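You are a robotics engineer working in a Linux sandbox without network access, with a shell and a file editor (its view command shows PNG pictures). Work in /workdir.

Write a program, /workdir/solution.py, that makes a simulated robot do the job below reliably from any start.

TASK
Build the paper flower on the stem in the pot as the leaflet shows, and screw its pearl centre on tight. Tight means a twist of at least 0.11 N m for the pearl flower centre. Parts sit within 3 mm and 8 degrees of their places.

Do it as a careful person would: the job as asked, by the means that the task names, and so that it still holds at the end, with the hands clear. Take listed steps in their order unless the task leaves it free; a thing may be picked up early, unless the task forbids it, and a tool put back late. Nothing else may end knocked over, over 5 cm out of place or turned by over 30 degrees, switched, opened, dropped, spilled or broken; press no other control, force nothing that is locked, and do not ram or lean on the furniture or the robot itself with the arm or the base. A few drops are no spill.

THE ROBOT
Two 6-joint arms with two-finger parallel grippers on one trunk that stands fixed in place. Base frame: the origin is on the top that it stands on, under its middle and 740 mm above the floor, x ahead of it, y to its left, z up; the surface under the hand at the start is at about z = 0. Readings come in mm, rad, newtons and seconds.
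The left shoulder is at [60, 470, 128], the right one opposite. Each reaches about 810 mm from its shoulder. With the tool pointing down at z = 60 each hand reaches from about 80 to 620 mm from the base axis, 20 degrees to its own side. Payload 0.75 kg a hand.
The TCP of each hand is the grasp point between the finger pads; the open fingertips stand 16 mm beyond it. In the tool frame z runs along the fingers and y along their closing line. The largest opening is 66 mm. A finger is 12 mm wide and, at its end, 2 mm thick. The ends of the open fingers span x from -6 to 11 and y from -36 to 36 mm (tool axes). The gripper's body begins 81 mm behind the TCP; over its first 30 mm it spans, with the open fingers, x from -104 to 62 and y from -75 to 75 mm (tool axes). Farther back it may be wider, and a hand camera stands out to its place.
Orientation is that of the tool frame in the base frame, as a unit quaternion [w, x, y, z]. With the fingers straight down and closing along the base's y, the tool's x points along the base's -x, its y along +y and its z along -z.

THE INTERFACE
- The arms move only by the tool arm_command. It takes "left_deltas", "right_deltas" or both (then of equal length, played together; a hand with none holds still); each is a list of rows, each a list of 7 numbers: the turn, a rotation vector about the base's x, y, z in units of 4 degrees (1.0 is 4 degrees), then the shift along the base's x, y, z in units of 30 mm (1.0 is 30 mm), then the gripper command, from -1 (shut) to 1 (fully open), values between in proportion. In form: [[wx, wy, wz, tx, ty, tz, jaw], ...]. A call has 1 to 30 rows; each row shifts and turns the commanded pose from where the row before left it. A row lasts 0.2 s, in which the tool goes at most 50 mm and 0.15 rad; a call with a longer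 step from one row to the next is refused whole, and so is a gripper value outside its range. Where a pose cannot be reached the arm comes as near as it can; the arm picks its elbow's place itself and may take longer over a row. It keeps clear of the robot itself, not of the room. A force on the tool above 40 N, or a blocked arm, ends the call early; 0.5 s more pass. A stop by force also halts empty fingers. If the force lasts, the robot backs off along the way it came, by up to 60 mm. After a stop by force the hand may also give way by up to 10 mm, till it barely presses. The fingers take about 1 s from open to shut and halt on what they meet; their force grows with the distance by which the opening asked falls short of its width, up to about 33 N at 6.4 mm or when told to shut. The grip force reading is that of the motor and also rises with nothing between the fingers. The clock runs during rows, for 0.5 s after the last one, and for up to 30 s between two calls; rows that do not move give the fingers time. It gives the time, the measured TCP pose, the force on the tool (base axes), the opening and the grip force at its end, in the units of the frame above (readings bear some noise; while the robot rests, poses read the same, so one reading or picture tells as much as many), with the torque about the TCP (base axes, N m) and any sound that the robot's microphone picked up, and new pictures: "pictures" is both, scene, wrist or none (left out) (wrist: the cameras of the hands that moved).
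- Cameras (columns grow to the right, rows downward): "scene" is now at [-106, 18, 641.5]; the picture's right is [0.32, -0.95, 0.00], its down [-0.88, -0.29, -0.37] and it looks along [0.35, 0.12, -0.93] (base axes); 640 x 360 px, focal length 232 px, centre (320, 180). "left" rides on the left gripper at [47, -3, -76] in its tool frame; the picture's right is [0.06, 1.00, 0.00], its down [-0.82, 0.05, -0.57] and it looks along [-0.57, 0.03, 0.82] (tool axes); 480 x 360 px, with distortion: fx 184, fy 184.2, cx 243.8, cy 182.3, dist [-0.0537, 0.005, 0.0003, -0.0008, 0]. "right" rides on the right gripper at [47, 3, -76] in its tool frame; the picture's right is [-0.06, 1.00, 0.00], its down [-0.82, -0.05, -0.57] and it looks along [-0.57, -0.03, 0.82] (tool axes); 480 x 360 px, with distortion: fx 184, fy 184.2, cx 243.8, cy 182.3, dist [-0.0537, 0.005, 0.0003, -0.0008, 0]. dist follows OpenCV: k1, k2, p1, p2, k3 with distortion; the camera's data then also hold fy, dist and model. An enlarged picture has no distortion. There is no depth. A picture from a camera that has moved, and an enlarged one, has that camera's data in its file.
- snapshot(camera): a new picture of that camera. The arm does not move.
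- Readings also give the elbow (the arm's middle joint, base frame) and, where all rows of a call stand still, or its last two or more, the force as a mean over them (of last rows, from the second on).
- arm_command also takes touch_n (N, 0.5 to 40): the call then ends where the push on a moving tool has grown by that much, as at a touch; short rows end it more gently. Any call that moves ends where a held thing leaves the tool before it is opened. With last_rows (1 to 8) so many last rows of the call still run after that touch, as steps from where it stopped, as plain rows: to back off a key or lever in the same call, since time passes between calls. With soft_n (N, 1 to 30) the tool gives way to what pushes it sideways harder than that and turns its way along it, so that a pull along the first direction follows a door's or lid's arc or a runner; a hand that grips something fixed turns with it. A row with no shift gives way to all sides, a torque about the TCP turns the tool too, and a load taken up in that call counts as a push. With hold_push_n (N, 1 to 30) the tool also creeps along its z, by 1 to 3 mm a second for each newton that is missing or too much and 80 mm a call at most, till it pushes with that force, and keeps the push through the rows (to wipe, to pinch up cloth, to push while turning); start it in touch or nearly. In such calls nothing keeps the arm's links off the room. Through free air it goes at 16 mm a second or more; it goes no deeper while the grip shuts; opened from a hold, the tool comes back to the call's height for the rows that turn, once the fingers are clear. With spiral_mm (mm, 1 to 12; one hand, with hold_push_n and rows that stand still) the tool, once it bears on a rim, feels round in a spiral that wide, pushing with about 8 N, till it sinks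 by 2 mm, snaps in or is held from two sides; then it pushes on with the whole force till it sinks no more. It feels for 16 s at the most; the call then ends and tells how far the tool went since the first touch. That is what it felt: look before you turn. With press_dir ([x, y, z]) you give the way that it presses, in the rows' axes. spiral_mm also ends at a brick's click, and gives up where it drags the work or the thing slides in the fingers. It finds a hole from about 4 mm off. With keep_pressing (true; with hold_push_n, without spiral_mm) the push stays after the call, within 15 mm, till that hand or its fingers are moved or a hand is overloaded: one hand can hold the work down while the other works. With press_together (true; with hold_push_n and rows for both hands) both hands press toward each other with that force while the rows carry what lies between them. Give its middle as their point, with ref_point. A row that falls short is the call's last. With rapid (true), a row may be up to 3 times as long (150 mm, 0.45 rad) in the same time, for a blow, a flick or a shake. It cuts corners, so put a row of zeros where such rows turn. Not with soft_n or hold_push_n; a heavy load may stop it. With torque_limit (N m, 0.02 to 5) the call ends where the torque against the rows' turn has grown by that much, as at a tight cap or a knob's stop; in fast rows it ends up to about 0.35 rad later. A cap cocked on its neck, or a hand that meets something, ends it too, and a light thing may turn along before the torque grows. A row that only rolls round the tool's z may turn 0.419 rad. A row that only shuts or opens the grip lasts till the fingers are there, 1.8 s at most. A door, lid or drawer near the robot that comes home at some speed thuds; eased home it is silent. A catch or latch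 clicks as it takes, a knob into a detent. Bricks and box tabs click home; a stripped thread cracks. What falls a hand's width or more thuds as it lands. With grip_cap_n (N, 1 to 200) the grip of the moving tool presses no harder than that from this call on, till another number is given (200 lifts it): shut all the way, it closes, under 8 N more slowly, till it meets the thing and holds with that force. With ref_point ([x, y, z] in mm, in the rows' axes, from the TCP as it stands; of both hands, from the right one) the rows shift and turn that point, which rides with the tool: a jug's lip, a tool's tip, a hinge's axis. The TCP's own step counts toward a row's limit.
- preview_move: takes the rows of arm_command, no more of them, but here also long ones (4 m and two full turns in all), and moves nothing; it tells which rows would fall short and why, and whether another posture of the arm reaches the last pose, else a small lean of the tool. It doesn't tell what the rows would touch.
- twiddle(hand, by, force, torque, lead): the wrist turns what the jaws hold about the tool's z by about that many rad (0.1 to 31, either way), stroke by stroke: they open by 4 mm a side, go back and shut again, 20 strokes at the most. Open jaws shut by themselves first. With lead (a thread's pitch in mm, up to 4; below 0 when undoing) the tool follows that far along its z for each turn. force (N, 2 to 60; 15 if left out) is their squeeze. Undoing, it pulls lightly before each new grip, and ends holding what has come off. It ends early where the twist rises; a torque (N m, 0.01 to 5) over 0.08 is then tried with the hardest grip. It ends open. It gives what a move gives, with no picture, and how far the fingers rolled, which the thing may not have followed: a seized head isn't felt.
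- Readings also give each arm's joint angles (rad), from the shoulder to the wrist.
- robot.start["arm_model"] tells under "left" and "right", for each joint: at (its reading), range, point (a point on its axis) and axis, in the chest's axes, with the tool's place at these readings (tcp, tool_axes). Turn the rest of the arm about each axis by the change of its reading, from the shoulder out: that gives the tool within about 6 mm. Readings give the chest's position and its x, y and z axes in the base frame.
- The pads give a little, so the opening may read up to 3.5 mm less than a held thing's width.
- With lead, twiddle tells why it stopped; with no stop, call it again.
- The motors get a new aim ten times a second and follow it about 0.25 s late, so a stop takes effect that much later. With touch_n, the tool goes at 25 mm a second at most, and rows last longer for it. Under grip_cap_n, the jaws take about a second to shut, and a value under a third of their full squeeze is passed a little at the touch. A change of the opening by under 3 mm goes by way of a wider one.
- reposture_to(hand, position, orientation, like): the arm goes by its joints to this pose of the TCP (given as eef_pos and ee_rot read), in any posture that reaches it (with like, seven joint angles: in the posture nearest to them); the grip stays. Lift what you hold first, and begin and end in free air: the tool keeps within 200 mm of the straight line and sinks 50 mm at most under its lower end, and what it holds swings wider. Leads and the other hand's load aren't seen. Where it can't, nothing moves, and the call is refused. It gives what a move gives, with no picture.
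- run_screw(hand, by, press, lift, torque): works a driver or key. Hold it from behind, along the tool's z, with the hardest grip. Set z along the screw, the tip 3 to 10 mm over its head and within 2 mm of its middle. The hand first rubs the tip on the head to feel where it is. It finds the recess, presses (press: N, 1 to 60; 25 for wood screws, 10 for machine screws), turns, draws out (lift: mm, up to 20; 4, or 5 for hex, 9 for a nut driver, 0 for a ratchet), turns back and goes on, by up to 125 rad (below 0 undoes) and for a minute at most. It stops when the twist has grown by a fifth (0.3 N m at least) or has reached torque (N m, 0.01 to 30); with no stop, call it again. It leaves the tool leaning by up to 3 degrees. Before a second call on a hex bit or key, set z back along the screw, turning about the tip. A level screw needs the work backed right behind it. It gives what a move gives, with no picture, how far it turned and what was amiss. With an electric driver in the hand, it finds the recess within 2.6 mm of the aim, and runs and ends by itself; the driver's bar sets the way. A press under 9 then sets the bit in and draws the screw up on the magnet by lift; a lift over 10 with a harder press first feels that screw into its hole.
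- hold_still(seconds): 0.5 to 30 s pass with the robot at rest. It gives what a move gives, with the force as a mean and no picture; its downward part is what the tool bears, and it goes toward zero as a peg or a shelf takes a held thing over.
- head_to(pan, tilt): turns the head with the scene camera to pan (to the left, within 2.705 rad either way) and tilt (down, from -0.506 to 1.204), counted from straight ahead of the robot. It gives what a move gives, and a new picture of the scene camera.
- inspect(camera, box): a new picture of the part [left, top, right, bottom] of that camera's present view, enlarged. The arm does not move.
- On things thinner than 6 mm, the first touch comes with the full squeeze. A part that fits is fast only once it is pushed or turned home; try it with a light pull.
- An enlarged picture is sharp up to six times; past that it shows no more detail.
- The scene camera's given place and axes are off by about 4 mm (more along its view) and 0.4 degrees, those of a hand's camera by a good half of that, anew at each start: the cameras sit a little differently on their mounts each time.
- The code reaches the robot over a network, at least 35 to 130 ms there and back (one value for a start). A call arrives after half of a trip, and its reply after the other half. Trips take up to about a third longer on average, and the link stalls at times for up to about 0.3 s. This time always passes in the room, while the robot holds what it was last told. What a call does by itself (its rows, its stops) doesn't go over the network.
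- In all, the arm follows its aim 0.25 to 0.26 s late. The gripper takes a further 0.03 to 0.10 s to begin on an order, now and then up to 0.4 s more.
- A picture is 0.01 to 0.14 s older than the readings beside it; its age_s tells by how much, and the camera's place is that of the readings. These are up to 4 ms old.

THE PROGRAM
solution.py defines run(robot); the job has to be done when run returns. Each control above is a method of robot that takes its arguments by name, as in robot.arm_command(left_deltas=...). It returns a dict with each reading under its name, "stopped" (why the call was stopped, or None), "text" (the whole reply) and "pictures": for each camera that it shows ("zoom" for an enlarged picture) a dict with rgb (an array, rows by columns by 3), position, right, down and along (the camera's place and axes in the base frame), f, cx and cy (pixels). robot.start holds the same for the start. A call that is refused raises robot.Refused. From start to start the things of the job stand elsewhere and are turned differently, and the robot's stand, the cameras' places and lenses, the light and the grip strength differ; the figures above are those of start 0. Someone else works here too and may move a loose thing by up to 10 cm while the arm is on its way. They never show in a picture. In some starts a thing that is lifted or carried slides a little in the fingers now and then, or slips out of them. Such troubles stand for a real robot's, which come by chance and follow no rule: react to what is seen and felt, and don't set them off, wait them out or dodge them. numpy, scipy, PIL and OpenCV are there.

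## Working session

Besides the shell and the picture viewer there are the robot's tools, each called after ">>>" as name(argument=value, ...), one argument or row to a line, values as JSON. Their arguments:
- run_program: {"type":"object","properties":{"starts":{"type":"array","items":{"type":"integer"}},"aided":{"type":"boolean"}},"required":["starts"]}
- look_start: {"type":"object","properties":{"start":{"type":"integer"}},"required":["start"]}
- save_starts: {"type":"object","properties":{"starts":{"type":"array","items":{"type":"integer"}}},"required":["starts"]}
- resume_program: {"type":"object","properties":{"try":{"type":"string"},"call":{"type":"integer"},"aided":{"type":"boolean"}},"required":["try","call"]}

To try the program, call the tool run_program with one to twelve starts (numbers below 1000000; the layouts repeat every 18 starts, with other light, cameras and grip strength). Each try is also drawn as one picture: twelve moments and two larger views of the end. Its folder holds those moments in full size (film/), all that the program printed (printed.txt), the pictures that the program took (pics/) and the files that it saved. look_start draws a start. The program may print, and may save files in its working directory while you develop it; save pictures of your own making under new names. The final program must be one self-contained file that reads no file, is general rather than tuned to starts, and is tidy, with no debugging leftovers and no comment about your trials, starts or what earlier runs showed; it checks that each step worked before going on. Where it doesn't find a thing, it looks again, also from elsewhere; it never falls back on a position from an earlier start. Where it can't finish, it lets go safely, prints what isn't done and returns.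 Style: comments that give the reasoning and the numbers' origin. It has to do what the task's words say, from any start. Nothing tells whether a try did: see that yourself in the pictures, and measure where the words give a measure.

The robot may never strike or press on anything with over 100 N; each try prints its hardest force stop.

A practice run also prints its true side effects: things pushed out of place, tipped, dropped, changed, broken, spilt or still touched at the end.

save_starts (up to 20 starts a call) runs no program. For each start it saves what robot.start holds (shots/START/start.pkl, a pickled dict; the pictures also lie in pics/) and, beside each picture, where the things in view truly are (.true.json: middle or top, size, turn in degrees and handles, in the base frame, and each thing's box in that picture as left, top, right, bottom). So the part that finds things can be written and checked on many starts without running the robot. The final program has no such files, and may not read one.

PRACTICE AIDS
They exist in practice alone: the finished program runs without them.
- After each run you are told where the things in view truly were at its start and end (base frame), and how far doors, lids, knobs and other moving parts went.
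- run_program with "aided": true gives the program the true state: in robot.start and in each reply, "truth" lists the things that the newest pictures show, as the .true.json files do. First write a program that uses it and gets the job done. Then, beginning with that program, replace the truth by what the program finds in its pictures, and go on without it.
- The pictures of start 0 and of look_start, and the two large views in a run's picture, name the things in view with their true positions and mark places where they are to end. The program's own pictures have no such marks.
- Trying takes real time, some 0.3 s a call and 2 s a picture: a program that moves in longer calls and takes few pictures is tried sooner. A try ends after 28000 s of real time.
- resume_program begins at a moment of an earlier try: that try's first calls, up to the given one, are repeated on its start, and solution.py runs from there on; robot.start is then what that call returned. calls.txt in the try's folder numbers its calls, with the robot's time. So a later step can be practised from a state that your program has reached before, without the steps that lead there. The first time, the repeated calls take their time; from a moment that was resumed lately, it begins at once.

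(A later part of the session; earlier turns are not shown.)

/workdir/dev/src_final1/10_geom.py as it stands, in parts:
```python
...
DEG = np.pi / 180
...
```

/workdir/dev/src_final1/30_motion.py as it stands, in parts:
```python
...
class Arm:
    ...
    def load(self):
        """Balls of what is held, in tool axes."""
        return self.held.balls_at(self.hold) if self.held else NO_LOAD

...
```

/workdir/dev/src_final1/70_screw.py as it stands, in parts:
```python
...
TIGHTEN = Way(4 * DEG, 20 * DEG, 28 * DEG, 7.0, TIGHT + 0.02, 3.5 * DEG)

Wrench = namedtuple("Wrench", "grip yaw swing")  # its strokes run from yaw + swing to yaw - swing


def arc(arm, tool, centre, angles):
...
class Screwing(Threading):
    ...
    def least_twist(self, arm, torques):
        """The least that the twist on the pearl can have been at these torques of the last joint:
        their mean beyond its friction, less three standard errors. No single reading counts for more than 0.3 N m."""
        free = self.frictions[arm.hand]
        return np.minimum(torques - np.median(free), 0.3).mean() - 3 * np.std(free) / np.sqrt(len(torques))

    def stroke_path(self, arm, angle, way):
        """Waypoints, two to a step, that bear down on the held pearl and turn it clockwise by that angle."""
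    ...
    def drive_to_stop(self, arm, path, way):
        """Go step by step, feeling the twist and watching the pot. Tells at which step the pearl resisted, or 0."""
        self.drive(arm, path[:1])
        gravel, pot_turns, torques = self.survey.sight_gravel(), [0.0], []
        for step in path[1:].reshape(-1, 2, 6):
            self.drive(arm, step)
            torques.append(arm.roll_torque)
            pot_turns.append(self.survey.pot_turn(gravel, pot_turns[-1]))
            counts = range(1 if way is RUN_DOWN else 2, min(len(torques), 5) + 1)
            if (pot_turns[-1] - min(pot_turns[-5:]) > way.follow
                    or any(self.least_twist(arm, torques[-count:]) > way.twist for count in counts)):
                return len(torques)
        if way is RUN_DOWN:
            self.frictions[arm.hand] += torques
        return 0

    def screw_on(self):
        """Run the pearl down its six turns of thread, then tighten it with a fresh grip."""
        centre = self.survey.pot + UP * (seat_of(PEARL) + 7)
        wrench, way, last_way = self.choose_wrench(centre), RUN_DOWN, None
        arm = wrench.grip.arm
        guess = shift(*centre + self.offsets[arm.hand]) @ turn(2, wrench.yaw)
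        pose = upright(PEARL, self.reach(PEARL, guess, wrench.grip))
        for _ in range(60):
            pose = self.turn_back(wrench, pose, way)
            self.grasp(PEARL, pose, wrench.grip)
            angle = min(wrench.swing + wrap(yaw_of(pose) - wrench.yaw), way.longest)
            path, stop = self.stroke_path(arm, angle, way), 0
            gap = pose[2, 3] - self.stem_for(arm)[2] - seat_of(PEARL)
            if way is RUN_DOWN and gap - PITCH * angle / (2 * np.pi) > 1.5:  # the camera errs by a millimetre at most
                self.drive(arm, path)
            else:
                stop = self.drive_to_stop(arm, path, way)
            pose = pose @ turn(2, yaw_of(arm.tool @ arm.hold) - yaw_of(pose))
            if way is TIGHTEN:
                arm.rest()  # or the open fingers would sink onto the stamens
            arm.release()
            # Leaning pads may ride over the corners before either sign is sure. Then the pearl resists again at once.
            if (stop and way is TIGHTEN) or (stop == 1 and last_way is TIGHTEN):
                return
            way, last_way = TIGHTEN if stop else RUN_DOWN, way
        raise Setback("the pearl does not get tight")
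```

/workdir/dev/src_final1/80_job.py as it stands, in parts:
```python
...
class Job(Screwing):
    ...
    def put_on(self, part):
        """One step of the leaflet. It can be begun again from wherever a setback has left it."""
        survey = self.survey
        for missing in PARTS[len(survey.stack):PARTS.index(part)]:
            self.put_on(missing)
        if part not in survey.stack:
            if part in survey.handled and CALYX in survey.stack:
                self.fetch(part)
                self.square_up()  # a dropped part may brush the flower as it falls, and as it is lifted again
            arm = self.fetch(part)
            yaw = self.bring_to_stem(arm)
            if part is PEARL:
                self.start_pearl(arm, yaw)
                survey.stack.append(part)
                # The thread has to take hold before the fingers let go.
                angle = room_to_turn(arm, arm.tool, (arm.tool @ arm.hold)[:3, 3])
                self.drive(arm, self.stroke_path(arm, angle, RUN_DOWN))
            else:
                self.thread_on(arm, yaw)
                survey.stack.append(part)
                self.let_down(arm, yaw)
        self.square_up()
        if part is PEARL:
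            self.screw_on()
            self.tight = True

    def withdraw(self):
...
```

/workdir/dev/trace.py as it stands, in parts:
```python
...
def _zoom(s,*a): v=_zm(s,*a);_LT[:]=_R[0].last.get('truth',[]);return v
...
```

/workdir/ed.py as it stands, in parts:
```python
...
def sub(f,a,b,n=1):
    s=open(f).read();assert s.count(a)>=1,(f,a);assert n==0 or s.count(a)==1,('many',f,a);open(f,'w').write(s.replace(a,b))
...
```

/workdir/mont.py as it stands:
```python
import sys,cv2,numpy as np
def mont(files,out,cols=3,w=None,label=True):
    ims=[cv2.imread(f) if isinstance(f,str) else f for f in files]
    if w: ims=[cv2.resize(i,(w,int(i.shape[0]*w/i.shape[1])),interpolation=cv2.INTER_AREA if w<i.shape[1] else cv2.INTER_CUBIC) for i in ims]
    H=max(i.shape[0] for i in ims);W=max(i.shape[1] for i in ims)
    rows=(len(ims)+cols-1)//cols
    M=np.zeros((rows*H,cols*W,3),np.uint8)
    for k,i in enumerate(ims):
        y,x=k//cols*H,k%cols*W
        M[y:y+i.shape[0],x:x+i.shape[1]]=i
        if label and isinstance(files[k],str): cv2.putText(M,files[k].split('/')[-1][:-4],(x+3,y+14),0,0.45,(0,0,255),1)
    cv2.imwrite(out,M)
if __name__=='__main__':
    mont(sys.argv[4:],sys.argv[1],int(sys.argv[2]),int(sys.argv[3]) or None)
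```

```bash
cd /workdir && cat src/50_survey.py; cat dev/trace.py | head -120
```

```text
# ------------------------------------------------------------------------------------------------
# Keeping track of where everything is
# ------------------------------------------------------------------------------------------------

SURE = 0.55  # least quality of a fit: true ones have 0.7 and more, chance gives under 0.45
LOOSE = [0.2, 0.2, 0.2, 5, 5, 3]  # spreads (see fit_outline) for a thing that lies about,
PERCHED = [0.2, 0.2, 0.2, 8, 8, 0.5]  # for one that lies at a given height,
UPRIGHT = [0.004, 0.004, 0.2, 5, 5, 1]  # and for one that is also known to be upright


def seat_of(part):
    """Height of a part's lower face in the finished flower."""
    return SOIL_TOP + sum(below.height for below in PARTS[:PARTS.index(part)])


def level_grid(z):
    """Points at that height all over the bench, 3 mm apart."""
    return np.stack(np.meshgrid(np.arange(-60, 690, 3.0), np.arange(-620, 560, 3.0), [z], indexing="ij"), -1)[:, :, 0]


class Survey:
    """Finds the things with the head's camera and, where that fails, with the hands' cameras."""

    def __init__(self, eyes, calibration, room):
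        self.eyes, self.calibration, self.room = eyes, calibration, room
        self.random = np.random.default_rng(0)
        self.stack = []  # the parts that are on the stem
        self.places = {}  # where the loose parts were last seen
        self.handled = set()  # those of them that have been in a hand
        self.pot = None  # where its foot was last seen
        self.leaf_yaw = 0.0  # the way the first leaf points
        self.uncovered = None  # that yaw and a plan of the gravel, from before the petals hid the leaves
        self.overview = []  # the head's latest pictures of the whole bench

    def stand_back(self):
        """Clear the head's view. Anything may have moved since it last looked."""
        for arm in sorted(self.room.arms.values(), key=lambda arm: -arm.tool[2, 3]):
            arm.park()
        self.overview = []

    def calibrate(self):
        """One look at the boards by the head, then nine by each hand from different postures."""
        calibration = self.calibration
        # Until the stem is seen, the arms keep above all of the ground that both of them reach.
        self.room.things[FLOWER[0]] = np.array([[300, -30, 220, 0, STEM_TOP]])
        self.stand_back()
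        view = self.eyes.turn_head(0, 1.05)
        if not (calibration.find_boards(view) and calibration.add(view)):
            raise Setback("the two boards are not to be seen")
        self.room.boxes = np.r_[WALLS, NEIGHBOUR + calibration.board_poses()[0][:3, 3] * [0, 1, 0]]
        self.find_leaflet()
        for arm, board in zip(self.room.arms.values(), calibration.board_poses()):
            good = 0
            for _ in range(20):
                target = board[:3, 3] * [1, self.random.uniform(0, 1), 1]
                if good < 9 and self.look_at(arm, target, self.random.uniform(300, 420), (5, 35)):
                    if arm.hand not in calibration.fingertips:
                        self.sight_fingers(arm)
                    good += calibration.add(self.eyes.snapshot(arm.hand))
            if good < 6:
                raise Setback(f"the {arm.hand} hand's camera does not make out the boards")
            arm.park()

    def sight_fingers(self, arm):
        """Where the fingertips show in the picture fixes the camera's seat on the hand."""
        view = self.eyes.zoom_on(arm.hand, apply(arm.tool, FINGERTIPS), arm.width / 2 + 10)
        fit = fit_outline([view], Fingers(arm.width), arm.tool, [0.003] * 3 + [3] * 3, (8, 4, 1.5, 0.6))
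        if fit.quality > SURE:
            self.calibration.fingertips[arm.hand] = apply(inverse(view.pose) @ fit.pose, FINGERTIPS)

    def bench_views(self):
        if not self.overview:
            self.overview = [self.eyes.zoom("scene", list(itertools.product(xs, ys, [0])))
                             for xs in ((-40, 320), (260, 620)) for ys in ((-560, 10), (-50, 480))]
        return self.overview

    def find_leaflet(self):
        """By the purple in its pictures: steps 5 and 7 and the ring of the view from above."""
        view = self.eyes.zoom("scene", list(itertools.product((470, 640), (-470, 300), (0, 200))))
        purple = blur(view.layer((PURPLE.colour[0], 0.25)), 3)
        rings = [(-126, 42, 28, 3), (-126, 42, 14, -2), (-126, 42, 40, -1), (152, 143, 7, 1), (-50, 103, 7, 0.3)]
        points = np.concatenate([circle(radius, 0, 8)[:, ::-1] + [0, y, z] for y, z, radius, _ in rings])
        weights = np.repeat([weight for *_, weight in rings], 8) / 8
        x, y, yaw = np.meshgrid(np.arange(440, 640, 5), np.arange(-340, 200, 5), np.arange(-15, 16, 1.5) * DEG)
        poses = shift(x.ravel(), y.ravel()) @ turn(2, yaw.ravel()) @ LEAFLET_STAND
        scores = np.concatenate([sample(purple, view.project(apply(batch, points))) @ weights
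                                 for batch in np.array_split(poses, 20)])
        if scores.max() < 0.4:
            raise Setback("the leaflet is not to be seen")
        self.room.leaflet = poses[scores.argmax()]

    def guesses(self, shape, point):
        """The poses that the shape may have near this point, and their spread."""
        if shape is POT:
            return [shift(*point[:2])], UPRIGHT
        if shape in self.stack:
            yaws = np.arange(0, 360 / shape.fold, 8) * DEG
            return list(shift(*point[:2], seat_of(shape)) @ turn(2, yaws)), UPRIGHT
        spot = shift(*point[:2], self.calibration.floor(point))
        return [spot @ shape.lying(attitude) for attitude in shape.attitudes()], LOOSE

    def sight(self, camera, shape, point):
        """A close look for the shape near this point."""
        poses, spread = self.guesses(shape, point)
        radius = 130 if shape is POT else 1.2 * shape.span + 25
        view = self.eyes.zoom_on(camera, apply(poses[0], shape.middle), radius)
        shown = Covered(shape) if shape in self.stack[:-1] else shape
        return recognise(view, shown, poses, 15 + shape.span / 3, spread)

    def examine(self, camera, shape, point):
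        sighting = self.sight(camera, shape, point)
        return sighting if sighting.quality > SURE else None

    def search(self, views, shape):
        """Examine the likeliest places in these views, best first."""
        loose = shape is not POT and shape not in self.stack
        grid = level_grid(apply(self.guesses(shape, np.zeros(3))[0][0], shape.middle)[2])
        spots = np.concatenate([grid, np.zeros_like(grid[..., :1])], -1)[..., None, :]
        allowed = self.room.gap(spots, (*HANDS, shape) if loose else (*HANDS, *self.room.things)) > -3
        ranked, points = [], list(blobs(views, shape, grid, allowed, 6))
        if not loose and self.pot is not None:  # what lies on a ring spoils its patch of colour
            points += list(self.pot + circle(75, grid[0, 0, 2], 7))
        for point in points:
            view = min(views, key=lambda view: abs(view.project(point) / view.size - 0.5).max())
            ranked.append(coarse_search(view, shape, self.guesses(shape, point)[0], 15 + shape.span / 2)[0])
        for guess in sorted(ranked, key=lambda guess: -guess.quality)[:3]:
            sighting = guess.quality > 0.15 and self.examine(guess.view.camera, shape, apply(guess.pose, shape.middle))
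            if sighting:
                return sighting
        return None

    def look_at(self, arm, target, distance, slant, count=3):
        """Bring a hand's camera to that distance from the target, slant degrees (from, to) off the vertical.
        Of count random clear postures it takes the nearest. Tells whether it got there."""
        first, second = turn(2, self.random.uniform(-np.pi, np.pi, (2, 200)))
        tools = (shift(*target) @ first @ turn(1, self.random.uniform(*slant, 200) * DEG) @ second
                 @ shift(z=distance) @ turn(1, np.pi) @ shift(*-self.calibration.mount(arm.hand)[:3, 3]))
        postures = arm.joints_for(tools)
        postures = postures[arm.clearance(postures) > 25][:count]
        try:
            arm.travel(min(postures, key=lambda q: norm(q - arm.q), default=arm.q))
        except Setback:
            return False
        return len(postures) > 0

    def sight_perched(self, part):
        """A part that was dropped may have landed on the soil, on the leaves or in the topmost petals."""
        levels = [SOIL_TOP, SOIL_TOP + 14] + [seat_of(part) + z for z in (0, 14, 28) if CALYX in self.stack]
        attitudes = part.attitudes() + [lean @ attitude for lean in tilts(35 * DEG, 8) for attitude in part.attitudes()
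                                        if tilt_of(attitude) < DEG]
        view = self.eyes.zoom_on("scene", self.pot + UP * (levels[0] + levels[-1]) / 2, POT_RADIUS + part.span + 20)
        sightings = [recognise(view, part, [shift(*self.pot + UP * z) @ part.lying(attitude) for attitude in attitudes],
                               POT_RADIUS, PERCHED) for z in levels]
        return max(sightings, key=lambda sighting: sighting.quality)

    def glance(self, shape, last):
        """The head looks where the thing last was, then all over the bench, and on the flower."""
        sighting = last is not None and self.examine("scene", shape, last) or self.search(self.bench_views(), shape)
        if shape in self.handled and shape not in self.stack:
            perched = self.sight_perched(shape)
            if perched.quality > (sighting.quality if sighting else SURE):
                return perched
        return sighting

    def find(self, shape, last):
        """If the head does not see the thing, the hands look for it from above."""
        sighting = self.glance(shape, last)
        spots = [[x, y, 0] for x in (440, 150) for y in (-20, -280, 260)]
        for spot in np.array(([] if last is None else [last] * 2) + spots, float):
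            if sighting:
                break
            arm = self.room.arms["left" if spot[1] > 0 else "right"]
            self.stand_back()
            if self.look_at(arm, spot * [1, 1, 0], 330, (0, 30)):
                sighting = self.search([self.eyes.snapshot(arm.hand)], shape)
        if not sighting:
            raise Setback(f"the {shape.name} is nowhere to be seen")
        return sighting

    def find_part(self, part):
        sighting = self.find(part, self.places.get(part))
        self.note_part(part, sighting.pose)
        return sighting

    def note_part(self, part, pose):
        self.places[part] = apply(pose, part.middle)
        self.room.things[part] = np.array([[x, y, radius, 0, z + radius] for x, y, z, radius in part.balls_at(pose)])

    @property
    def thread(self):
        return Thread(seat_of(PARTS[len(self.stack)]))

    def find_pot(self):
        """By the widest ring of petals on it or, before there is one, by its gravel. While the brass end
        of the stem stands out from what is round it, that tells the place best."""
        marker = PURPLE if PURPLE in self.stack else CALYX if CALYX in self.stack else POT
        self.note_pot(self.find(marker, self.pot).pose[:3, 3])
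        if STAMENS not in self.stack:
            view = self.eyes.zoom_on("scene", self.pot + Thread.middle, 25)
            end = recognise(view, self.thread, [shift(*self.pot)], 9, [1e-4] * 3 + [2, 2, 0.01])
            if end.quality > SURE:
                self.note_pot(end.pose[:3, 3])
        if self.stack:
            self.sight_leaves()
            self.note_pot(self.pot)

    def sight_leaves(self):
        """Once petals hide half of their outline, that is up to 4 degrees off. From then on, the gravel tells
        how far the pot has turned since they showed in full."""
        view = self.eyes.zoom_on("scene", self.pot + UP * (SOIL_TOP + 10), LEAVES.span + 10)
        poses, _ = self.guesses(LEAVES, self.pot)
        leaves = recognise(view, Covered(LEAVES), poses, 4, [1e-4, 1e-4, 0.2, 0.5, 0.5, 0.01])
        if leaves.quality > 0.3:
            self.leaf_yaw += wrap(yaw_of(leaves.pose) - self.leaf_yaw, np.pi)
        if PURPLE not in self.stack:
            self.uncovered = self.leaf_yaw, self.sight_gravel()
        else:
            yaw, gravel = self.uncovered
            self.leaf_yaw = yaw - self.pot_turn(gravel, yaw - self.leaf_yaw)

    def sight_gravel(self):
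        """A plan of the soil in half-millimetre cells, in which only its grain is left."""
        view = self.eyes.zoom_on("scene", self.pot + POT.middle, POT_RADIUS + 15)
        steps = np.arange(-64, 64, 0.5)
        grid = np.stack(np.meshgrid(steps, steps, [SOIL_TOP]), -1)[:, :, 0]
        plan = sample(np.log(view.rgb.mean(2) + 20), view.project(self.pot + grid))
        grain = blur(plan, 1) - blur(plan, 4)
        return grain / np.sqrt(blur(grain ** 2, 8) + 0.001) * (norm(grid[..., :2], axis=-1) < SOIL_RADIUS - 2)

    def pot_turn(self, before, guess):
        """How far the pot has turned clockwise since that plan of its gravel was made; the guess, if it is hidden.
        The right turn scores up to 0.9, any other about 0.1."""
        now, size, degrees = self.sight_gravel(), len(before), round(guess / DEG) + np.arange(-20.0, 21)
        turned = (cv2.warpAffine(before, cv2.getRotationMatrix2D((size / 2, size / 2), angle, 1), (size, size))
                  for angle in degrees)
        scores = [cv2.matchTemplate(now, plan[24:-24, 24:-24], cv2.TM_CCORR_NORMED).max() for plan in turned]
        return degrees[np.argmax(scores)] * DEG if max(scores) > 0.1 + np.median(scores) else guess

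    def sight_topmost(self, camera):
        """The pose of the part that was put on last, if it shows in its place. One that hangs too high seems to
        stand off the stem by about as much; the pearl does so by 7 mm before it is screwed down."""
        part = self.stack[-1]
        sighting = self.sight(camera, part, self.pot)
        leeway = 5 + 7 * (part is PEARL) + 3 * (camera in HANDS)
        centred = norm((sighting.pose[:3, 3] - self.pot)[:2]) < leeway
        return sighting.pose if centred and sighting.quality > 0.42 else None  # other petals make a poor background

    def check_stack(self):
        """The same, by the head or else by a hand. If the part is not in its place, it counts as loose again."""
        try:
            self.find_pot()
            pose = self.sight_topmost("scene")
            for arm in self.room.arms.values():
                if pose is None and self.look_at(arm, self.pot + UP * seat_of(self.stack[-1]), 260, (20, 50)):
                    pose = self.sight_topmost(arm.hand)
                    self.stand_back()
            if pose is None:
                raise Setback(f"the {self.stack[-1].name} is not in its place on the stem")
        except Setback:
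            self.stack.pop()
            raise
        return pose

    def take_stock(self):
        """Where everything is now, for keeping clear of it. What the head misses is sought when its turn comes."""
        self.stand_back()
        self.find_leaflet()
        self.find_pot()
        for part in PARTS[len(self.stack):]:
            if all(arm.held is not part for arm in self.room.arms.values()):
                sighting = self.glance(part, self.places.get(part))
                if sighting:
                    self.note_part(part, sighting.pose)

    def note_pot(self, place, coming=()):
        """Its bulk is that of the flower so far, and of the parts that are about to come."""
        self.pot = place * [1, 1, 0]
        x, y, _ = place
        bloom = []
        for part in (*self.stack, *coming):
            seat = seat_of(part)
            if part is LEAVES and self.uncovered:
                balls = part.balls_at(shift(x, y, seat) @ turn(2, self.leaf_yaw))
                bloom += [[*centre, radius, seat, z + radius] for *centre, z, radius in balls]
            else:
                bloom.append([x, y, part.span, seat, seat + (part.balls[:, 2] + part.balls[:, 3]).max()])
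        pot = [[x, y, POT_RADIUS, 0, SOIL_TOP - 5], [x, y, STEM_RADIUS, 0, STEM_TOP]]  # fingers may touch the soil
        self.room.things.update(zip(FLOWER, (np.array(pot), np.reshape(bloom, (-1, 5)))))


# ---- development tracing ----
np.set_printoptions(precision=1,suppress=True,linewidth=200)
_TF=open('trace.txt','w');_R=[None];_N=[0]
def tr(*a):
    r=_R[0];_TF.write(f"[{r.n} {r.last.get('clock',0):.0f}s] "+' '.join(str(x) for x in a)+'\n');_TF.flush()
def _nm(s): return getattr(s,'name',type(s).__name__)
def _ps(p): return f"{p[:3,3]} ax{p[:2,2]/DEG} tilt {tilt_of(p)/DEG:.1f} yaw {yaw_of(p)/DEG:.1f}"
def _draw(v,shape,pose):
    im=(255*(v.rgb/255)**.8)[...,::-1].astype(np.uint8).copy()
    for l in outline_of(shape,pose,v):
        for p in np.clip(v.project(apply(pose,l.points)),-999,1999): cv2.circle(im,tuple(int(x) for x in np.round(p*16)),16,(0,0,255),-1,cv2.LINE_AA,4)
    _N[0]+=1;f=f'o{_N[0]:03d}';cv2.imwrite(f+'.jpg',im);return f
_fit,_rec,_in=fit_outline,recognise,[0]
def fit_outline(views,shape,*a,**k):
    s=_fit(views,shape,*a,**k)
    if not _in[0]: tr('  fit',len(views),views[0].camera,_nm(shape),f'q{s.quality:.2f}',_ps(s.pose),_draw(views[0],shape,s.pose))
    return s
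def recognise(view,shape,*a,**k):
    _in[0]=1;s=_rec(view,shape,*a,**k);_in[0]=0
    if _sys._getframe(2).f_code.co_name=='stroke' and s.quality>.35: return s
    tr('  rec',view.camera,_nm(shape),f'q{s.quality:.2f}',_ps(s.pose),_draw(view,shape,s.pose));return s
def _wrap(cls,name,post=None,pre=None):
    f=getattr(cls,name,None)
    if f is None: return
    def w(self,*a,**k):
        if pre: pre(self,*a,**k)
        r=f(self,*a,**k)
        if post: tr(name,post(self,r,*a,**k))
        return r
    setattr(cls,name,w)
def _hs(h): return f"{h[:3,3]} lean {np.arctan2(h[0,2],-h[2,2])/DEG:.1f} side {h[1,2]/DEG:.1f} spin {np.arctan2(h[1,0],h[1,1])/DEG:.1f}"
_si=Setback.__init__
def _sinit(s,*a): _si(s,*a);tr('SETBACK',*a)
Setback.__init__=_sinit
_wrap(Arm,'settle',lambda s,r,p,t,*a:f"miss {apply(s.tool,p)-t}")
_wrap(Arm,'glide',lambda s,r,t,*a,**k:f"{s.hand} to {t[:3,3]} miss {(s.tool-t)[:3,3]} F{_R[0].last.get(s.hand+'_force')}")
_wrap(Arm,'set_opening',lambda s,r,o,*a,**k:f"{o} -> {s.width} {_R[0].last[s.hand+'_grip_force']}N")
_wrap(Job,'choose_grip',lambda s,g,p,*a,**k:f"{p.name} {g.arm.hand} {_hs(g.hold)}" if g else None)
_wrap(Job,'pick',None,lambda s,p,si,g:tr("choose_grip pick",p.name,g.arm.hand,_hs(g.hold)) if _sys._getframe(2).f_code.co_name=="set_aside" else 0)
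_wrap(Job,'sight_petals',lambda s,r,arm:_hs(arm.hold))
_wrap(Job,'sight_held',lambda s,h,arm,*a,**k:f"q{h.quality:.2f} "+_hs(arm.hold)+f" o{_N[0]:03d}")
_NG=[]
def _ng(s,p,st): _NG.append(np.r_[apply(s.tool,p),-s.strain[1]*STIFFNESS[1]/s.rates(p,s.q)[1,2]])
_wrap(Arm,'nudge',None,_ng)
_wrap(Arm,'feed',lambda s,r,p,t,*a,**k:f"{r} "+' '.join('%.1f,%.1f,%.0f/%.0f'%tuple(x-np.r_[t[:2],STEM_TOP,0]) for x in _NG+[np.r_[apply(s.tool,p),0]]),lambda *a,**k:_NG.clear())
class _Hub:
    def __init__(s,p,extra=[]): s.p=p;s.extra=extra
    def lines(s,eye): return [rim(s.p.radius,s.p.height-.6,40,0,0),rim(HOLE,s.p.height-.6,10,0,0),rim(HOLE,0,30,0,0)]+s.extra
_sh,_st=sight_hub,sight_tip
def sight_hub(v,p,pose):
    s=_sh(v,p,pose);_draw(v,_Hub(p),s.pose)
    if s.quality<.5: tr('  hub',f'q{s.quality:.2f} o{_N[0]:03d}')
    return s
def sight_tip(v,p,pose,th,foot):
    f=_st(v,p,pose,th,foot)
    if f is not None:
        _N[0]-=1;_draw(v,_Hub(p,[Line(apply(inverse(pose),f+circle(3.8,196.4,12)),0,0,0)]),pose);tr('  tip',f,'moved',f-foot,'hub-tip',pose[:3,3]-f-UP*STEM_TOP)
    return f
def save(job,tag):
    c,s=job.calibration,job.survey;ix=lambda p:p if isinstance(p,str) else PARTS.index(p)
    _pk.dump(dict(start={k:v for k,v in _R[0].start.items()},x=c.x,boards=c.boards,greys=c.greys,tips=c.fingertips,boxes=job.room.boxes,leaflet=job.room.leaflet,things={ix(p):v for p,v in job.room.things.items()},
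      stack=len(s.stack),places={ix(p):v for p,v in s.places.items()},pot=s.pot,yaw=s.leaf_yaw,notes=job.offsets,unc=s.uncovered,arms=[(a.q,a.aim,a.opening,a.width) for a in job.arms],read=job.eyes.wide['scene'].read),open(f'state_{tag}.pkl','wb'))
    tr('STATE',tag,'call',_R[0].n)
def restore(robot,f):
    d=_pk.load(open(f,'rb'));robot.start=d['start'];job=Job(robot);c,s=job.calibration,job.survey;th=PARTS+(POT,)
    c.x,c.boards,c.greys,c.fingertips,job.room.boxes,job.room.leaflet,s.pot,s.leaf_yaw,job.offsets=[d[k] for k in'x boards greys tips boxes leaflet pot yaw notes'.split()]
    job.room.things.update({th[i]:v for i,v in d['things'].items() if not isinstance(i,str) and i>=0});s.places.update({th[i]:v for i,v in d['places'].items()});s.stack+=PARTS[:d['stack']]
    for a,v in zip(job.arms,d['arms']): a.q,a.aim,a.opening,a.width=v;a.aim_weight=20
    job.eyes.wide['scene'].read=d['read'];s.uncovered=d.get('unc') or (s.leaf_yaw,s.sight_gravel());s.note_pot(s.pot);s.handled={p for p in PARTS if p not in job.room.things};return job
_tri=triangulate
class _Ci:
    def __init__(s,r): s.r=r
    def lines(s,eye): return [rim(s.r,0,20,0,0)]
def triangulate(vs,c,r,reach):
    s=_tri(vs,c,r,reach);tr('  tri',r,f'q{s.quality:.2f}',s.pose[:3,3],*[_draw(v,_Ci(r),s.pose) for v in vs]);return s
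_sp=sight_pearl
def sight_pearl(v,pose,*a,**k):
    _in[0]=1;s=_sp(v,pose,*a,**k);_in[0]=0;tr('  pearl',f'q{s.quality:.2f}',_ps(s.pose),'moved',(s.pose-pose)[:3,3],_draw(v,PEARL,s.pose));return s
def T(job,tag,cam='scene'):
    job.eyes.zoom_on(cam,job.survey.pot+UP*195,40)
    tr('TRUTH',tag,'; '.join(f"{t['name'].split()[0]} {t['centre'][:2] if t['name'][:2] in('we','pe') else ''} z{t['foot_top_z'][0]} y{t['yaw']:.0f} t{t['tilt']}" for t in _R[0].last['truth'] if t['name'].split()[0] in('pearl','yellow','weighted','small','pink','large')))
def txt(r): return [l for l in r['text'].split('\n') if not l.startswith(('left','chest','head','right','clock'))]

_TW=[];_CP=[]
_pt=Survey.pot_turn
def _ptw(s,b,g):
    v=_pt(s,b,g);t={t['name'].split()[0]:t.get('yaw') for t in _LT};arm=[a for a in s.room.arms.values() if a.held is PEARL and PEARL in s.stack]
    if not arm: tr('  pot_turn',round(v/DEG,1),'guess',round(g/DEG,1));return v
    arm=arm[0];_CP.append((arm.tool@arm.hold)[:3,3])
    _TW.append('%.0f'%(100*arm.roll_torque)+('<%d>'%round(v/DEG) if v else '')+('r%d'%((t['pearl']-t['weighted'])%360) if 'pearl' in t and 'weighted' in t and (v or arm.roll_torque>.1) else ''))
    return v
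Survey.pot_turn=_ptw
def _pre(s,arm,*a,**k): _TW.clear();_CP[:]=[(arm.tool@arm.hold)[:3,3]]
def _post(s,r,arm,path,w):
    c=np.array(_CP)-_CP[0];f=s.frictions[arm.hand]
    return f"{arm.hand} p{w.press} {r} tot {_tot[0]:.0f} lo{c.min(0)} hi{c.max(0)} fr {np.median(f):.3f}/{np.std(f):.3f} w{arm.width} "+' '.join(_TW[-12:])
_wrap(Job,'drive_to_stop',_post,_pre)
_tot=[0]
def _sp2(s,arm,an,w): _tot[0]+=an/DEG
_wrap(Job,'stroke_path',None,_sp2)
_wrap(Job,'choose_wrench',lambda s,r,c,*a:f"{r[0].arm.hand} {_hs(r[0].hold)} back {(r[2]-r[1])/DEG:.0f}")
def _truth(): return '; '.join(f"{t['name'].split()[0][:4]}{t['centre'][:2] if t['name'][:2] in('we','pe') else ''} z{t['foot_top_z'][0]:.0f} y{t['yaw']:.0f} t{t['tilt']}" for t in _LT if t['name'].split()[0] in('pearl','weighted','small','pink','large'))
_LT=[];_zm=Eyes.zoom
def _zoom(s,*a): v=_zm(s,*a);_LT[:]=_R[0].last.get('truth',[]);return v
Eyes.zoom=_zoom
_wrap(Job,'turn_back',lambda s,r,*a:_truth())
_wrap(Job,'screw_on',lambda s,r,*a:(s.eyes.zoom_on('scene',s.survey.pot+UP*150,120),_truth())[1])
_wrap(Job,'grasp',lambda s,r,p,po,g:_hs(g.arm.hold)+f' w{g.arm.width}')
_po=Job.persist
def _pers(s,step,*a):
    if step.__name__=='put_on': save(s,len(s.survey.stack))
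    return _po(s,step,*a)
Job.persist=_pers
_wrap(Job,'screw_on',None,lambda s:save(s,8))
_wrap(Job,'misturn',lambda s,r,p,*a:f'{p.name} {r/DEG:.1f}')
_run=run
```

```bash
cd /workdir && cat > e_.py <<'EOF'
from ed import *
f='src/70_screw.py'
sub(f,'''Wrench = namedtuple("Wrench", "grip yaw swing")  # its strokes run from yaw + swing to yaw - swing
''','''Wrench = namedtuple("Wrench", "grip yaw swing")  # its strokes run from yaw + swing to yaw - swing
Stop = namedtuple("Stop", "step twist follow")  # where the pearl resisted, the least twist, and the pot's turn
''')
sub(f,'''"""Go step by step, feeling the twist and watching the pot. Tells at which step the pearl resisted, or 0."""''',
 '''"""Go step by step, feeling the twist and watching the pot, till the pearl resists. None if it does not."""''')
sub(f,'''            if (pot_turns[-1] - min(pot_turns[-5:]) > way.follow
                    or any(self.least_twist(arm, torques[-count:]) > way.twist for count in counts)):
                return len(torques)
''','''            twist = max([0.0] + [self.least_twist(arm, torques[-count:]) for count in counts])
            follow = pot_turns[-1] - min(pot_turns[-5:])
            if twist > way.twist or follow > way.follow:
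                return Stop(len(torques), twist, follow)
''')
sub(f,'''            self.frictions[arm.hand] += torques
        return 0
''','''            self.frictions[arm.hand] += torques
        return None
''')
sub(f,'''"""Run the pearl down its six turns of thread, then tighten it with a fresh grip."""''',
 '''"""Run the pearl down its six turns of thread, then tighten it with a fresh grip. Gives the last Stop."""''')
sub(f,"path, stop = self.stroke_path(arm, angle, way), 0","path, stop = self.stroke_path(arm, angle, way), None")
sub(f,'''            if (stop and way is TIGHTEN) or (stop == 1 and last_way is TIGHTEN):
                return
''','''            if stop and (way is TIGHTEN or (stop.step == 1 and last_way is TIGHTEN)):
                return stop
''')
f='src/80_job.py'
sub(f,'''            self.screw_on()
            self.tight = True
''','''            stop = self.screw_on()
            print(f"The wrist felt a twist of at least {stop.twist:.2f} N m on the pearl, "
                  f"and the pot turned along by {stop.follow / DEG:.0f} degrees.")
            self.tight = True
''')
EOF
./py e_.py; awk 'length>120' src/*.py; ./b.sh full
```

```text
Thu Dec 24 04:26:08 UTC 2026
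```

>>> run_program(
  starts=[61,69],
  aided=true,
)

```text
start 61: the program ran to its end; ended at 1031 s after 776 calls; force stops 0; side effects: none; picture: runs/059_start61/film.png
truly, at the start (base frame, mm): weighted flower pot middle [210.0, 20.0, 99.0], turned 74.0 degrees; green paper leaf pair middle [145.0, -142.0, 12.0], turned 2.0 degrees; green stem sleeve middle [408.0, 85.0, 10.0], turned 174.0 degrees; teal paper calyx middle [409.0, -249.0, 12.0], turned 78.0 degrees; large purple petal ring middle [376.0, 330.0, 21.0], turned 87.0 degrees; pink petal ring middle [135.0, 296.0, 12.0], turned 6.0 degrees; small white petal ring middle [415.0, 10.0, 7.0], turned 179.0 degrees; yellow stamen ring middle [326.0, -13.0, 6.0], turned -87.0 degrees; pearl flower centre middle [100.0, -259.0, 12.0], turned -160.0 degrees; leaf board middle [345.0, -226.0, 3.0], turned -90.0 degrees; petal board middle [313.0, 268.0, 3.0], turned -93.0 degrees; flower leaflet middle [619.0, 5.0, 133.0], turned -93.0 degrees; orange t-shirt middle [297.0, 537.0, 40.0], its own corners (two of the hem, then the upper outer ends) [[378.0, 556.0, 11.0], [298.0, 570.0, 6.0], [224.0, 604.0, 6.0], [329.0, 459.0, 11.0]], the middle of its top edge [217.0, 499.0, 16.0], 19% lying open
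truly, at the end (base frame, mm): weighted flower pot middle [130.0, 43.0, 99.0], turned 72.0 degrees; green paper leaf pair middle [130.0, 42.0, 82.0], turned -97.0 degrees; green stem sleeve middle [130.0, 42.0, 104.0], turned 150.0 degrees; teal paper calyx middle [131.0, 39.0, 133.0], turned -74.0 degrees; large purple petal ring middle [130.0, 43.0, 154.0], turned 173.0 degrees; pink petal ring middle [131.0, 43.0, 162.0], turned 23.0 degrees; small white petal ring middle [133.0, 43.0, 170.0], turned 10.0 degrees; yellow stamen ring middle [131.0, 43.0, 181.0], turned 53.0 degrees; pearl flower centre middle [130.0, 43.0, 199.0], turned 107.0 degrees; orange t-shirt middle [297.0, 537.0, 40.0], its own corners (two of the hem, then the upper outer ends) [[378.0, 556.0, 11.0], [298.0, 570.0, 6.0], [224.0, 604.0, 6.0], [329.0, 459.0, 11.0]], the middle of its top edge [217.0, 499.0, 16.0], 19% lying open; t-shirt tray middle [383.0, 543.0, 23.0], turned -90.0 degrees; blue t-shirt middle [467.0, 549.0, 34.0], its own corners (two of the hem, then the upper outer ends) [[514.0, 572.0, 6.0], [501.0, 512.0, 5.0], [480.0, 470.0, 5.0], [436.0, 579.0, 5.0]], the middle of its top edge [480.0, 493.0, 33.0], 19% lying open; petal board middle [313.0, 268.0, 3.0], turned -93.0 degrees; leaf board middle [344.0, -226.0, 3.0], turned -90.0 degrees
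The wrist felt a twist of at least 0.18 N m on the pearl, and the pot turned along by 0 degrees.
Done: all eight parts are on the stem, and the pearl is tight.

start 69: the program ran to its end; ended at 1053 s after 870 calls; force stops 0; side effects: none; picture: runs/059_start69/film.png
truly, at the start (base frame, mm): weighted flower pot middle [372.0, -96.0, 99.0], turned 143.0 degrees; green paper leaf pair middle [440.0, -377.0, 18.0], turned -91.0 degrees; green stem sleeve middle [492.0, -34.0, 23.0], turned -134.0 degrees; teal paper calyx middle [237.0, -422.0, 12.0], turned -144.0 degrees; large purple petal ring middle [447.0, 206.0, 21.0], turned 28.0 degrees; pink petal ring middle [200.0, 84.0, 18.0], turned -117.0 degrees; small white petal ring middle [193.0, -260.0, 12.0], turned -112.0 degrees; yellow stamen ring middle [203.0, 209.0, 12.0], turned -70.0 degrees; pearl flower centre middle [131.0, -63.0, 12.0], turned -42.0 degrees; petal board middle [335.0, 161.0, 3.0], turned -93.0 degrees; leaf board middle [343.0, -335.0, 3.0], turned -90.0 degrees; flower leaflet middle [625.0, -178.0, 133.0], turned -88.0 degrees; orange t-shirt middle [297.0, 437.0, 40.0], its own corners (two of the hem, then the upper outer ends) [[378.0, 457.0, 11.0], [298.0, 470.0, 6.0], [224.0, 504.0, 6.0], [329.0, 359.0, 11.0]], the middle of its top edge [217.0, 399.0, 16.0], 19% lying open
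truly, at the end (base frame, mm): weighted flower pot middle [372.0, -96.0, 99.0], turned 142.0 degrees; green paper leaf pair middle [372.0, -96.0, 82.0], turned 83.0 degrees; green stem sleeve middle [372.0, -97.0, 104.0], turned 109.0 degrees; teal paper calyx middle [377.0, -97.0, 133.0], turned -1.0 degrees; large purple petal ring middle [372.0, -96.0, 154.0], turned -6.0 degrees; pink petal ring middle [372.0, -96.0, 162.0], turned -97.0 degrees; small white petal ring middle [370.0, -95.0, 170.0], turned 153.0 degrees; yellow stamen ring middle [372.0, -96.0, 181.0], turned -28.0 degrees; pearl flower centre middle [372.0, -96.0, 199.0], turned 27.0 degrees; orange t-shirt middle [297.0, 437.0, 40.0], its own corners (two of the hem, then the upper outer ends) [[378.0, 457.0, 11.0], [298.0, 470.0, 6.0], [224.0, 504.0, 6.0], [329.0, 359.0, 11.0]], the middle of its top edge [217.0, 399.0, 16.0], 19% lying open; t-shirt tray middle [383.0, 443.0, 23.0], turned -90.0 degrees; leaf board middle [344.0, -335.0, 3.0], turned -90.0 degrees; blue t-shirt middle [467.0, 449.0, 34.0], its own corners (two of the hem, then the upper outer ends) [[514.0, 472.0, 6.0], [501.0, 412.0, 5.0], [479.0, 370.0, 5.0], [436.0, 479.0, 5.0]], the middle of its top edge [480.0, 393.0, 33.0], 19% lying open; petal board middle [335.0, 161.0, 3.0], turned -93.0 degrees
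Setback: the purple ring is not where it was.
The wrist felt a twist of at least 0.15 N m on the pearl, and the pot turned along by 0 degrees.
Done: all eight parts are on the stem, and the pearl is tight.
```

```bash
cd /workdir && grep -n "pot q\|Thread q\|STATE\|SETBACK\|choose_grip\|drive_to_stop" runs/059_start61/trace.txt | cut -c1-170 | head -60; echo; grep -n "SETBACK\|drive_to_stop\|purple ring q" runs/059_start69/trace.txt | cut -c1-200 | head -30
```

```text
3:[51 0s]   rec scene pot q0.75 [118.7  46.1   0.2] ax[0.2 0. ] tilt 0.2 yaw -6.6 o003
4:[52 0s]   rec scene Thread q1.00 [119.7  46.3  -0. ] ax[-0. -0.] tilt 0.0 yaw -0.0 o004
13:[60 0s] STATE 0 call 60
15:[61 0s] choose_grip None
16:[61 0s] choose_grip pick leaf pair right [ 2.1  0.  17.9] lean 12.0 side 0.0 spin -30.0
36:[85 0s] choose_grip leaf pair right [ 1.2  0.  18.7] lean 26.0 side 0.0 spin -60.0
62:[127 0s]   rec scene pot q0.58 [118.8  46.2   0. ] ax[0.2 0. ] tilt 0.2 yaw -23.6 o028
63:[128 0s]   rec scene Thread q1.00 [119.7  46.2  -0. ] ax[-0. -0.] tilt 0.0 yaw -0.0 o029
66:[131 0s] STATE 1 call 131
68:[132 0s] choose_grip None
69:[132 0s] choose_grip pick sleeve left [30.1  0.  26.9] lean -60.0 side 0.0 spin -84.0
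88:[163 0s] choose_grip sleeve left [-10.6   0.   42.9] lean 26.0 side 0.0 spin 36.0
113:[199 0s]   rec scene pot q0.57 [118.8  46.1   0. ] ax[0.2 0. ] tilt 0.2 yaw -23.1 o047
114:[200 0s]   rec scene Thread q1.00 [119.7  46.2  -0. ] ax[-0. -0.] tilt 0.0 yaw -0.0 o048
117:[203 0s] STATE 2 call 203
119:[204 0s] choose_grip calyx right [ 1.2  0.  18.7] lean 26.0 side 0.0 spin -72.0
148:[240 0s]   rec scene Thread q1.00 [119.6  46.2  -0. ] ax[-0. -0.] tilt 0.0 yaw -0.0 o061
152:[243 0s] STATE 3 call 243
154:[244 0s] choose_grip purple ring left [ 1.2  0.  18.7] lean 26.0 side 0.0 spin 114.0
183:[293 0s]   rec scene Thread q0.93 [119.5  46.2  -0. ] ax[-0. -0.] tilt 0.0 yaw -0.0 o074
188:[296 0s] STATE 4 call 296
190:[297 0s] choose_grip pink ring left [ 1.2  0.  18.7] lean 26.0 side 0.0 spin 6.0
219:[343 0s]   rec scene Thread q1.00 [119.5  46.2  -0. ] ax[-0. -0.] tilt 0.0 yaw -0.0 o087
224:[346 0s] STATE 5 call 346
226:[347 0s] choose_grip white ring left [ 1.2  0.  18.7] lean 26.0 side 0.0 spin -132.0
255:[391 0s]   rec scene Thread q1.00 [119.6  46.2  -0. ] ax[-0. -0.] tilt 0.0 yaw -0.0 o100
260:[394 0s] STATE 6 call 394
262:[395 0s] choose_grip stamen ring left [ 1.2  0.  18.7] lean 26.0 side 0.0 spin 180.0
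292:[451 0s] STATE 7 call 451
294:[452 0s] choose_grip pearl right [ 3.2  0.  19.7] lean -10.0 side 0.0 spin -150.0
320:[503 692s] STATE 8 call 503
370:[638 0s] drive_to_stop left p3.0 None tot 1742 lo[-0.7 -0.  -2.1] hi[3.3 2.1 0. ] fr 0.040/0.027 w26.1 7<1>r215 4<1>r205 8<1>r195 4<1>r185 3<1>r175 6<1>r165 4<1>r155 
380:[714 0s] drive_to_stop left p3.0 None tot 2072 lo[-0.5 -0.4 -2.5] hi[2.3 0.8 0.3] fr 0.042/0.024 w26.1 4<1>r247 3<1>r237 7<1>r227 1<1>r217 4<1>r207 5<1>r197 0<1>r187 
390:[742 0s] drive_to_stop left p3.0 Stop(step=9, twist=np.float64(0.02886680762011659), follow=np.float64(0.0)) tot 2402 lo[-0.8 -0.4 -0.9] hi[0.2 0.1 0. ] fr 0.042/0.02
400:[761 0s] drive_to_stop left p7.0 Stop(step=4, twist=np.float64(0.17850688091087483), follow=np.float64(0.0)) tot 2430 lo[-0.2  0.  -1.2] hi[0.8 0.7 0. ] fr 0.042/0.02

8:[55 0s]   rec scene purple ring q0.99 [441.3 210.1   2.6] ax[-0.4 -0.3] tilt 0.5 yaw 28.6 o008
113:[208 0s]   rec scene purple ring q0.99 [441.5 210.2   2.4] ax[-0.4 -0.3] tilt 0.6 yaw 28.6 o051
116:[210 0s]   rec left purple ring q0.95 [438.8 208.1   6.2] ax[1.8 1.1] tilt 2.1 yaw 28.8 o052
117:[210 0s]   fit 2 left purple ring q0.96 [439.2 208.3   6. ] ax[0.1 0. ] tilt 0.1 yaw 28.8 o053
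119:[213 0s]   rec left purple ring q1.00 [438.9 208.3   6.1] ax[0.8 1.2] tilt 1.5 yaw 27.3 o054
120:[213 0s]   fit 3 left purple ring q0.97 [439.1 208.5   5.8] ax[0.2 0.2] tilt 0.3 yaw 28.8 o055
132:[239 0s]   rec scene purple ring q0.95 [409.5 119.6   6.1] ax[ 0.2 -0.5] tilt 0.6 yaw -0.5 o056
133:[240 0s]   rec scene purple ring q0.21 [ 400.8 -118.    74.3] ax[ 11.  -10.3] tilt 15.3 yaw 54.3 o057
134:[240 0s]   rec scene purple ring q0.23 [ 388.1 -115.1   88.3] ax[11.6 -9.8] tilt 15.3 yaw 43.3 o058
135:[240 0s]   rec scene purple ring q0.22 [ 338.8 -104.   143.3] ax[13.3 -7.1] tilt 15.2 yaw -1.4 o059
136:[240 0s]   rec scene purple ring q0.20 [ 335.8 -101.   161.2] ax[ 5.  35.4] tilt 38.6 yaw 9.6 o060
137:[240 0s]   rec scene purple ring q0.23 [322.  -92.9 175.2] ax[-14.5 -32.4] tilt 38.2 yaw 47.7 o061
139:[243 0s]   rec right purple ring q0.09 [408.7 107.3   0.1] ax[ 0.9 -1.2] tilt 1.5 yaw -1.1 o062
140:[243 0s]   fit 2 right purple ring q0.13 [409.7 107.2  -3.5] ax[-2.9 -3.7] tilt 4.7 yaw 1.6 o063
141:[243 0s] SETBACK the purple ring is not where it was
145:[252 0s]   rec scene purple ring q0.14 [382.4 118.   17.3] ax[ 6.  -8.3] tilt 169.7 yaw 125.7 o067
146:[257 0s]   rec scene purple ring q0.98 [327.1 148.2   7.6] ax[ 0.5 -0.6] tilt 0.8 yaw -0.7 o068
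147:[258 0s]   rec scene purple ring q0.22 [ 399.9 -116.7   74.6] ax[ 13.7 -15.8] tilt 21.3 yaw 11.9 o069
148:[258 0s]   rec scene purple ring q0.24 [ 386.8 -113.6   88.6] ax[ 16.5 -16.4] tilt 24.0 yaw 0.2 o070
149:[258 0s]   rec scene purple ring q0.23 [346.  -98.9 147. ] ax[-13.8 -30.5] tilt 35.8 yaw -2.0 o071
150:[258 0s]   rec scene purple ring q0.22 [ 336.7 -101.7  161.4] ax[ 3.2 37.3] tilt 40.9 yaw 10.1 o072
151:[258 0s]   rec scene purple ring q0.20 [322.2 -92.  175.5] ax[-13.5 -36.2] tilt 42.4 yaw 16.4 o073
156:[263 0s]   rec scene purple ring q0.97 [327.5 148.4   6.9] ax[ 0.4 -0.5] tilt 0.6 yaw -0.7 o078
157:[264 0s]   rec scene purple ring q0.20 [ 399.8 -117.    74.5] ax[ 15.1 -14.6] tilt 21.5 yaw 17.5 o079
158:[264 0s]   rec scene purple ring q0.22 [ 386.7 -113.    88.7] ax[ 17.3 -18.7] tilt 26.4 yaw -2.7 o080
159:[264 0s]   rec scene purple ring q0.21 [ 338.5 -103.1  143.3] ax[12.8 -9.8] tilt 16.3 yaw 4.5 o081
160:[264 0s]   rec scene purple ring q0.22 [ 334.9 -100.2  161. ] ax[ 7.2 33.8] tilt 37.1 yaw 15.5 o082
161:[264 0s]   rec scene purple ring q0.22 [322.5 -93.1 175.1] ax[-15.6 -31.7] tilt 38.1 yaw 46.6 o083
163:[266 0s]   rec right purple ring q0.96 [327.2 148.5   6.4] ax[ 0.6 -1.8] tilt 1.9 yaw -0.7 o084
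164:[266 0s]   fit 2 right purple ring q0.96 [327.3 148.3   6.5] ax[ 0.5 -0.8] tilt 0.9 yaw -0.6 o085
```

View /workdir/runs/059_start61/film.png

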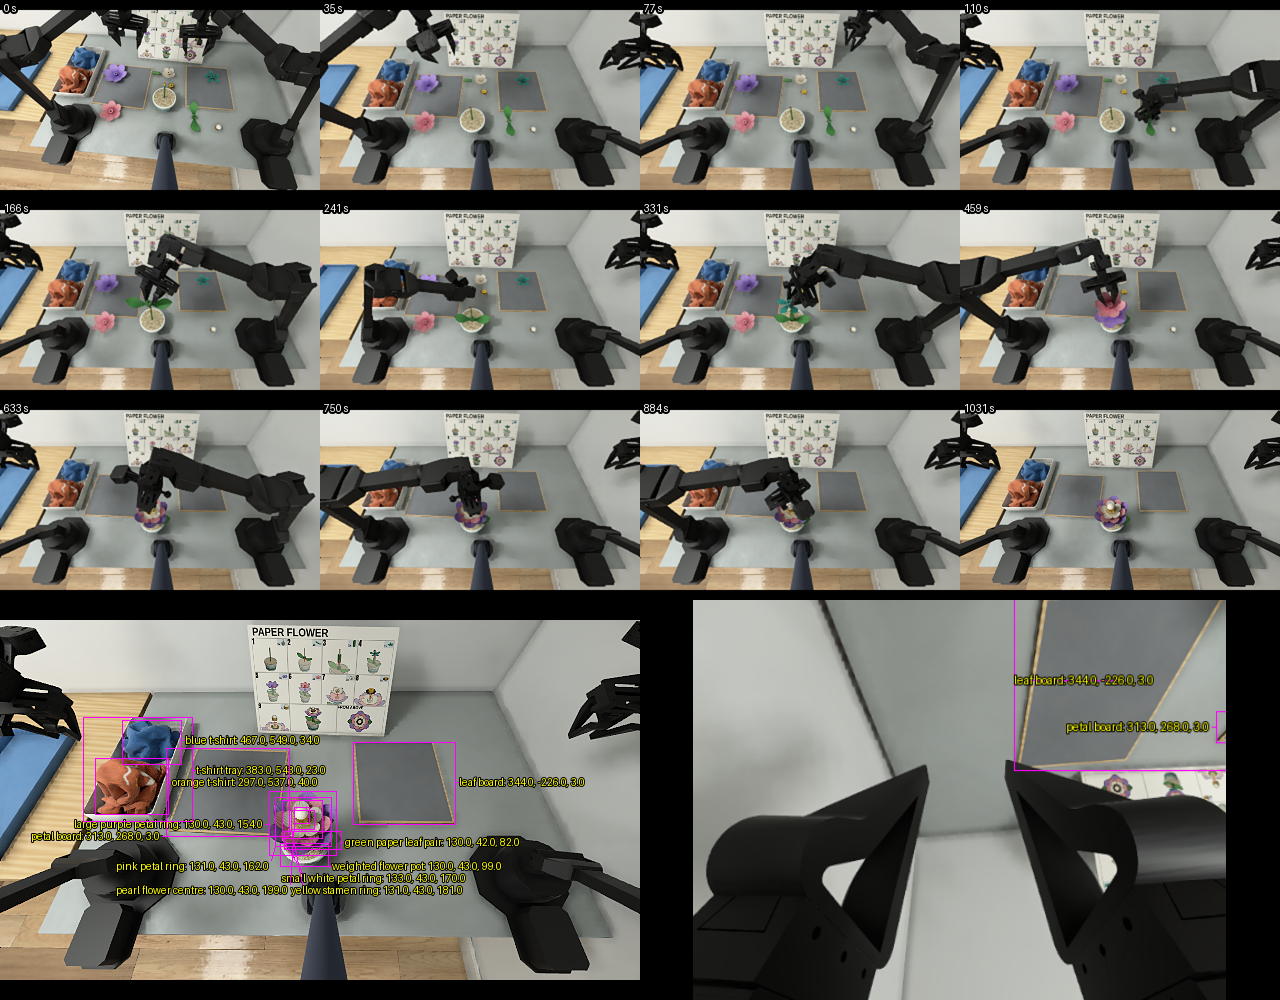

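```bash
cd /workdir && cat > a_.py <<'EOF'
import sys,json,glob,re,numpy as np
for d in sys.argv[1:]:
    fs=sorted(glob.glob(d+'/pics/*_zoom.json'),key=lambda f:int(re.findall(r'(\d+)_zoom',f)[0]))
    js=[json.load(open(f)) for f in fs]
    key=lambda j:json.dumps({k:v for k,v in j.items() if k in('f','cx','cy','along')})
    print(d,[f.split('/')[-1] for f,j in zip(fs,js) if key(j)==key(js[0])])
EOF
./py a_.py runs/058_start61 runs/058_start63 runs/058_start65 runs/058_start69
```

```text
runs/058_start61 ['005_zoom.json']
runs/058_start63 ['005_zoom.json']
runs/058_start65 ['005_zoom.json']
runs/058_start69 ['005_zoom.json']
```

```bash
cd /workdir && cat runs/058_start61/pics/005_zoom.json | tr -d ' \n' | cut -c1-500; echo; cat > a_.py <<'EOF'
import sys,json,glob,re,numpy as np
for d in sys.argv[1:]:
    fs=sorted(glob.glob(d+'/pics/*_zoom.json'),key=lambda f:int(re.findall(r'(\d+)_zoom',f)[0]))
    js=[json.load(open(f)) for f in fs]
    key=lambda j:np.array([j['f'],j['cx'],j['cy']])
    print(d,[f.split('/')[-1] for f,j in zip(fs,js) if abs(key(j)-key(js[0])).max()<15 and abs(np.array(j['position'])-js[0]['position']).max()<5])
EOF
./py a_.py runs/058_start61 runs/058_start63 runs/058_start65 runs/058_start69
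```

```text
{"position":[-93.0,0.2,650.2],"right":[0.0016,-1.0,0.0],"down":[-0.8687,-0.0014,-0.4954],"along":[0.4954,0.0008,-0.8687],"f":552.8,"cx":246.2,"cy":385.3,"age_s":0.051}

runs/058_start61 ['005_zoom.json', '059_zoom.json', '483_zoom.json']
runs/058_start63 ['005_zoom.json', '058_zoom.json', '292_zoom.json']
runs/058_start65 ['005_zoom.json', '061_zoom.json', '420_zoom.json']
runs/058_start69 ['005_zoom.json', '057_zoom.json', '434_zoom.json']
```

```bash
cd /workdir && fs=""; for p in 61:483 63:292 65:420 69:434; do s=${p%:*}; n=${p#*:}; fs="$fs $(ls -v runs/058_start$s/pics/*.png | grep -B6 "/${n}_zoom" | head -6)"; done; ./py mont.py m_sb.png 6 260 $fs
```

```text
(no output)
```

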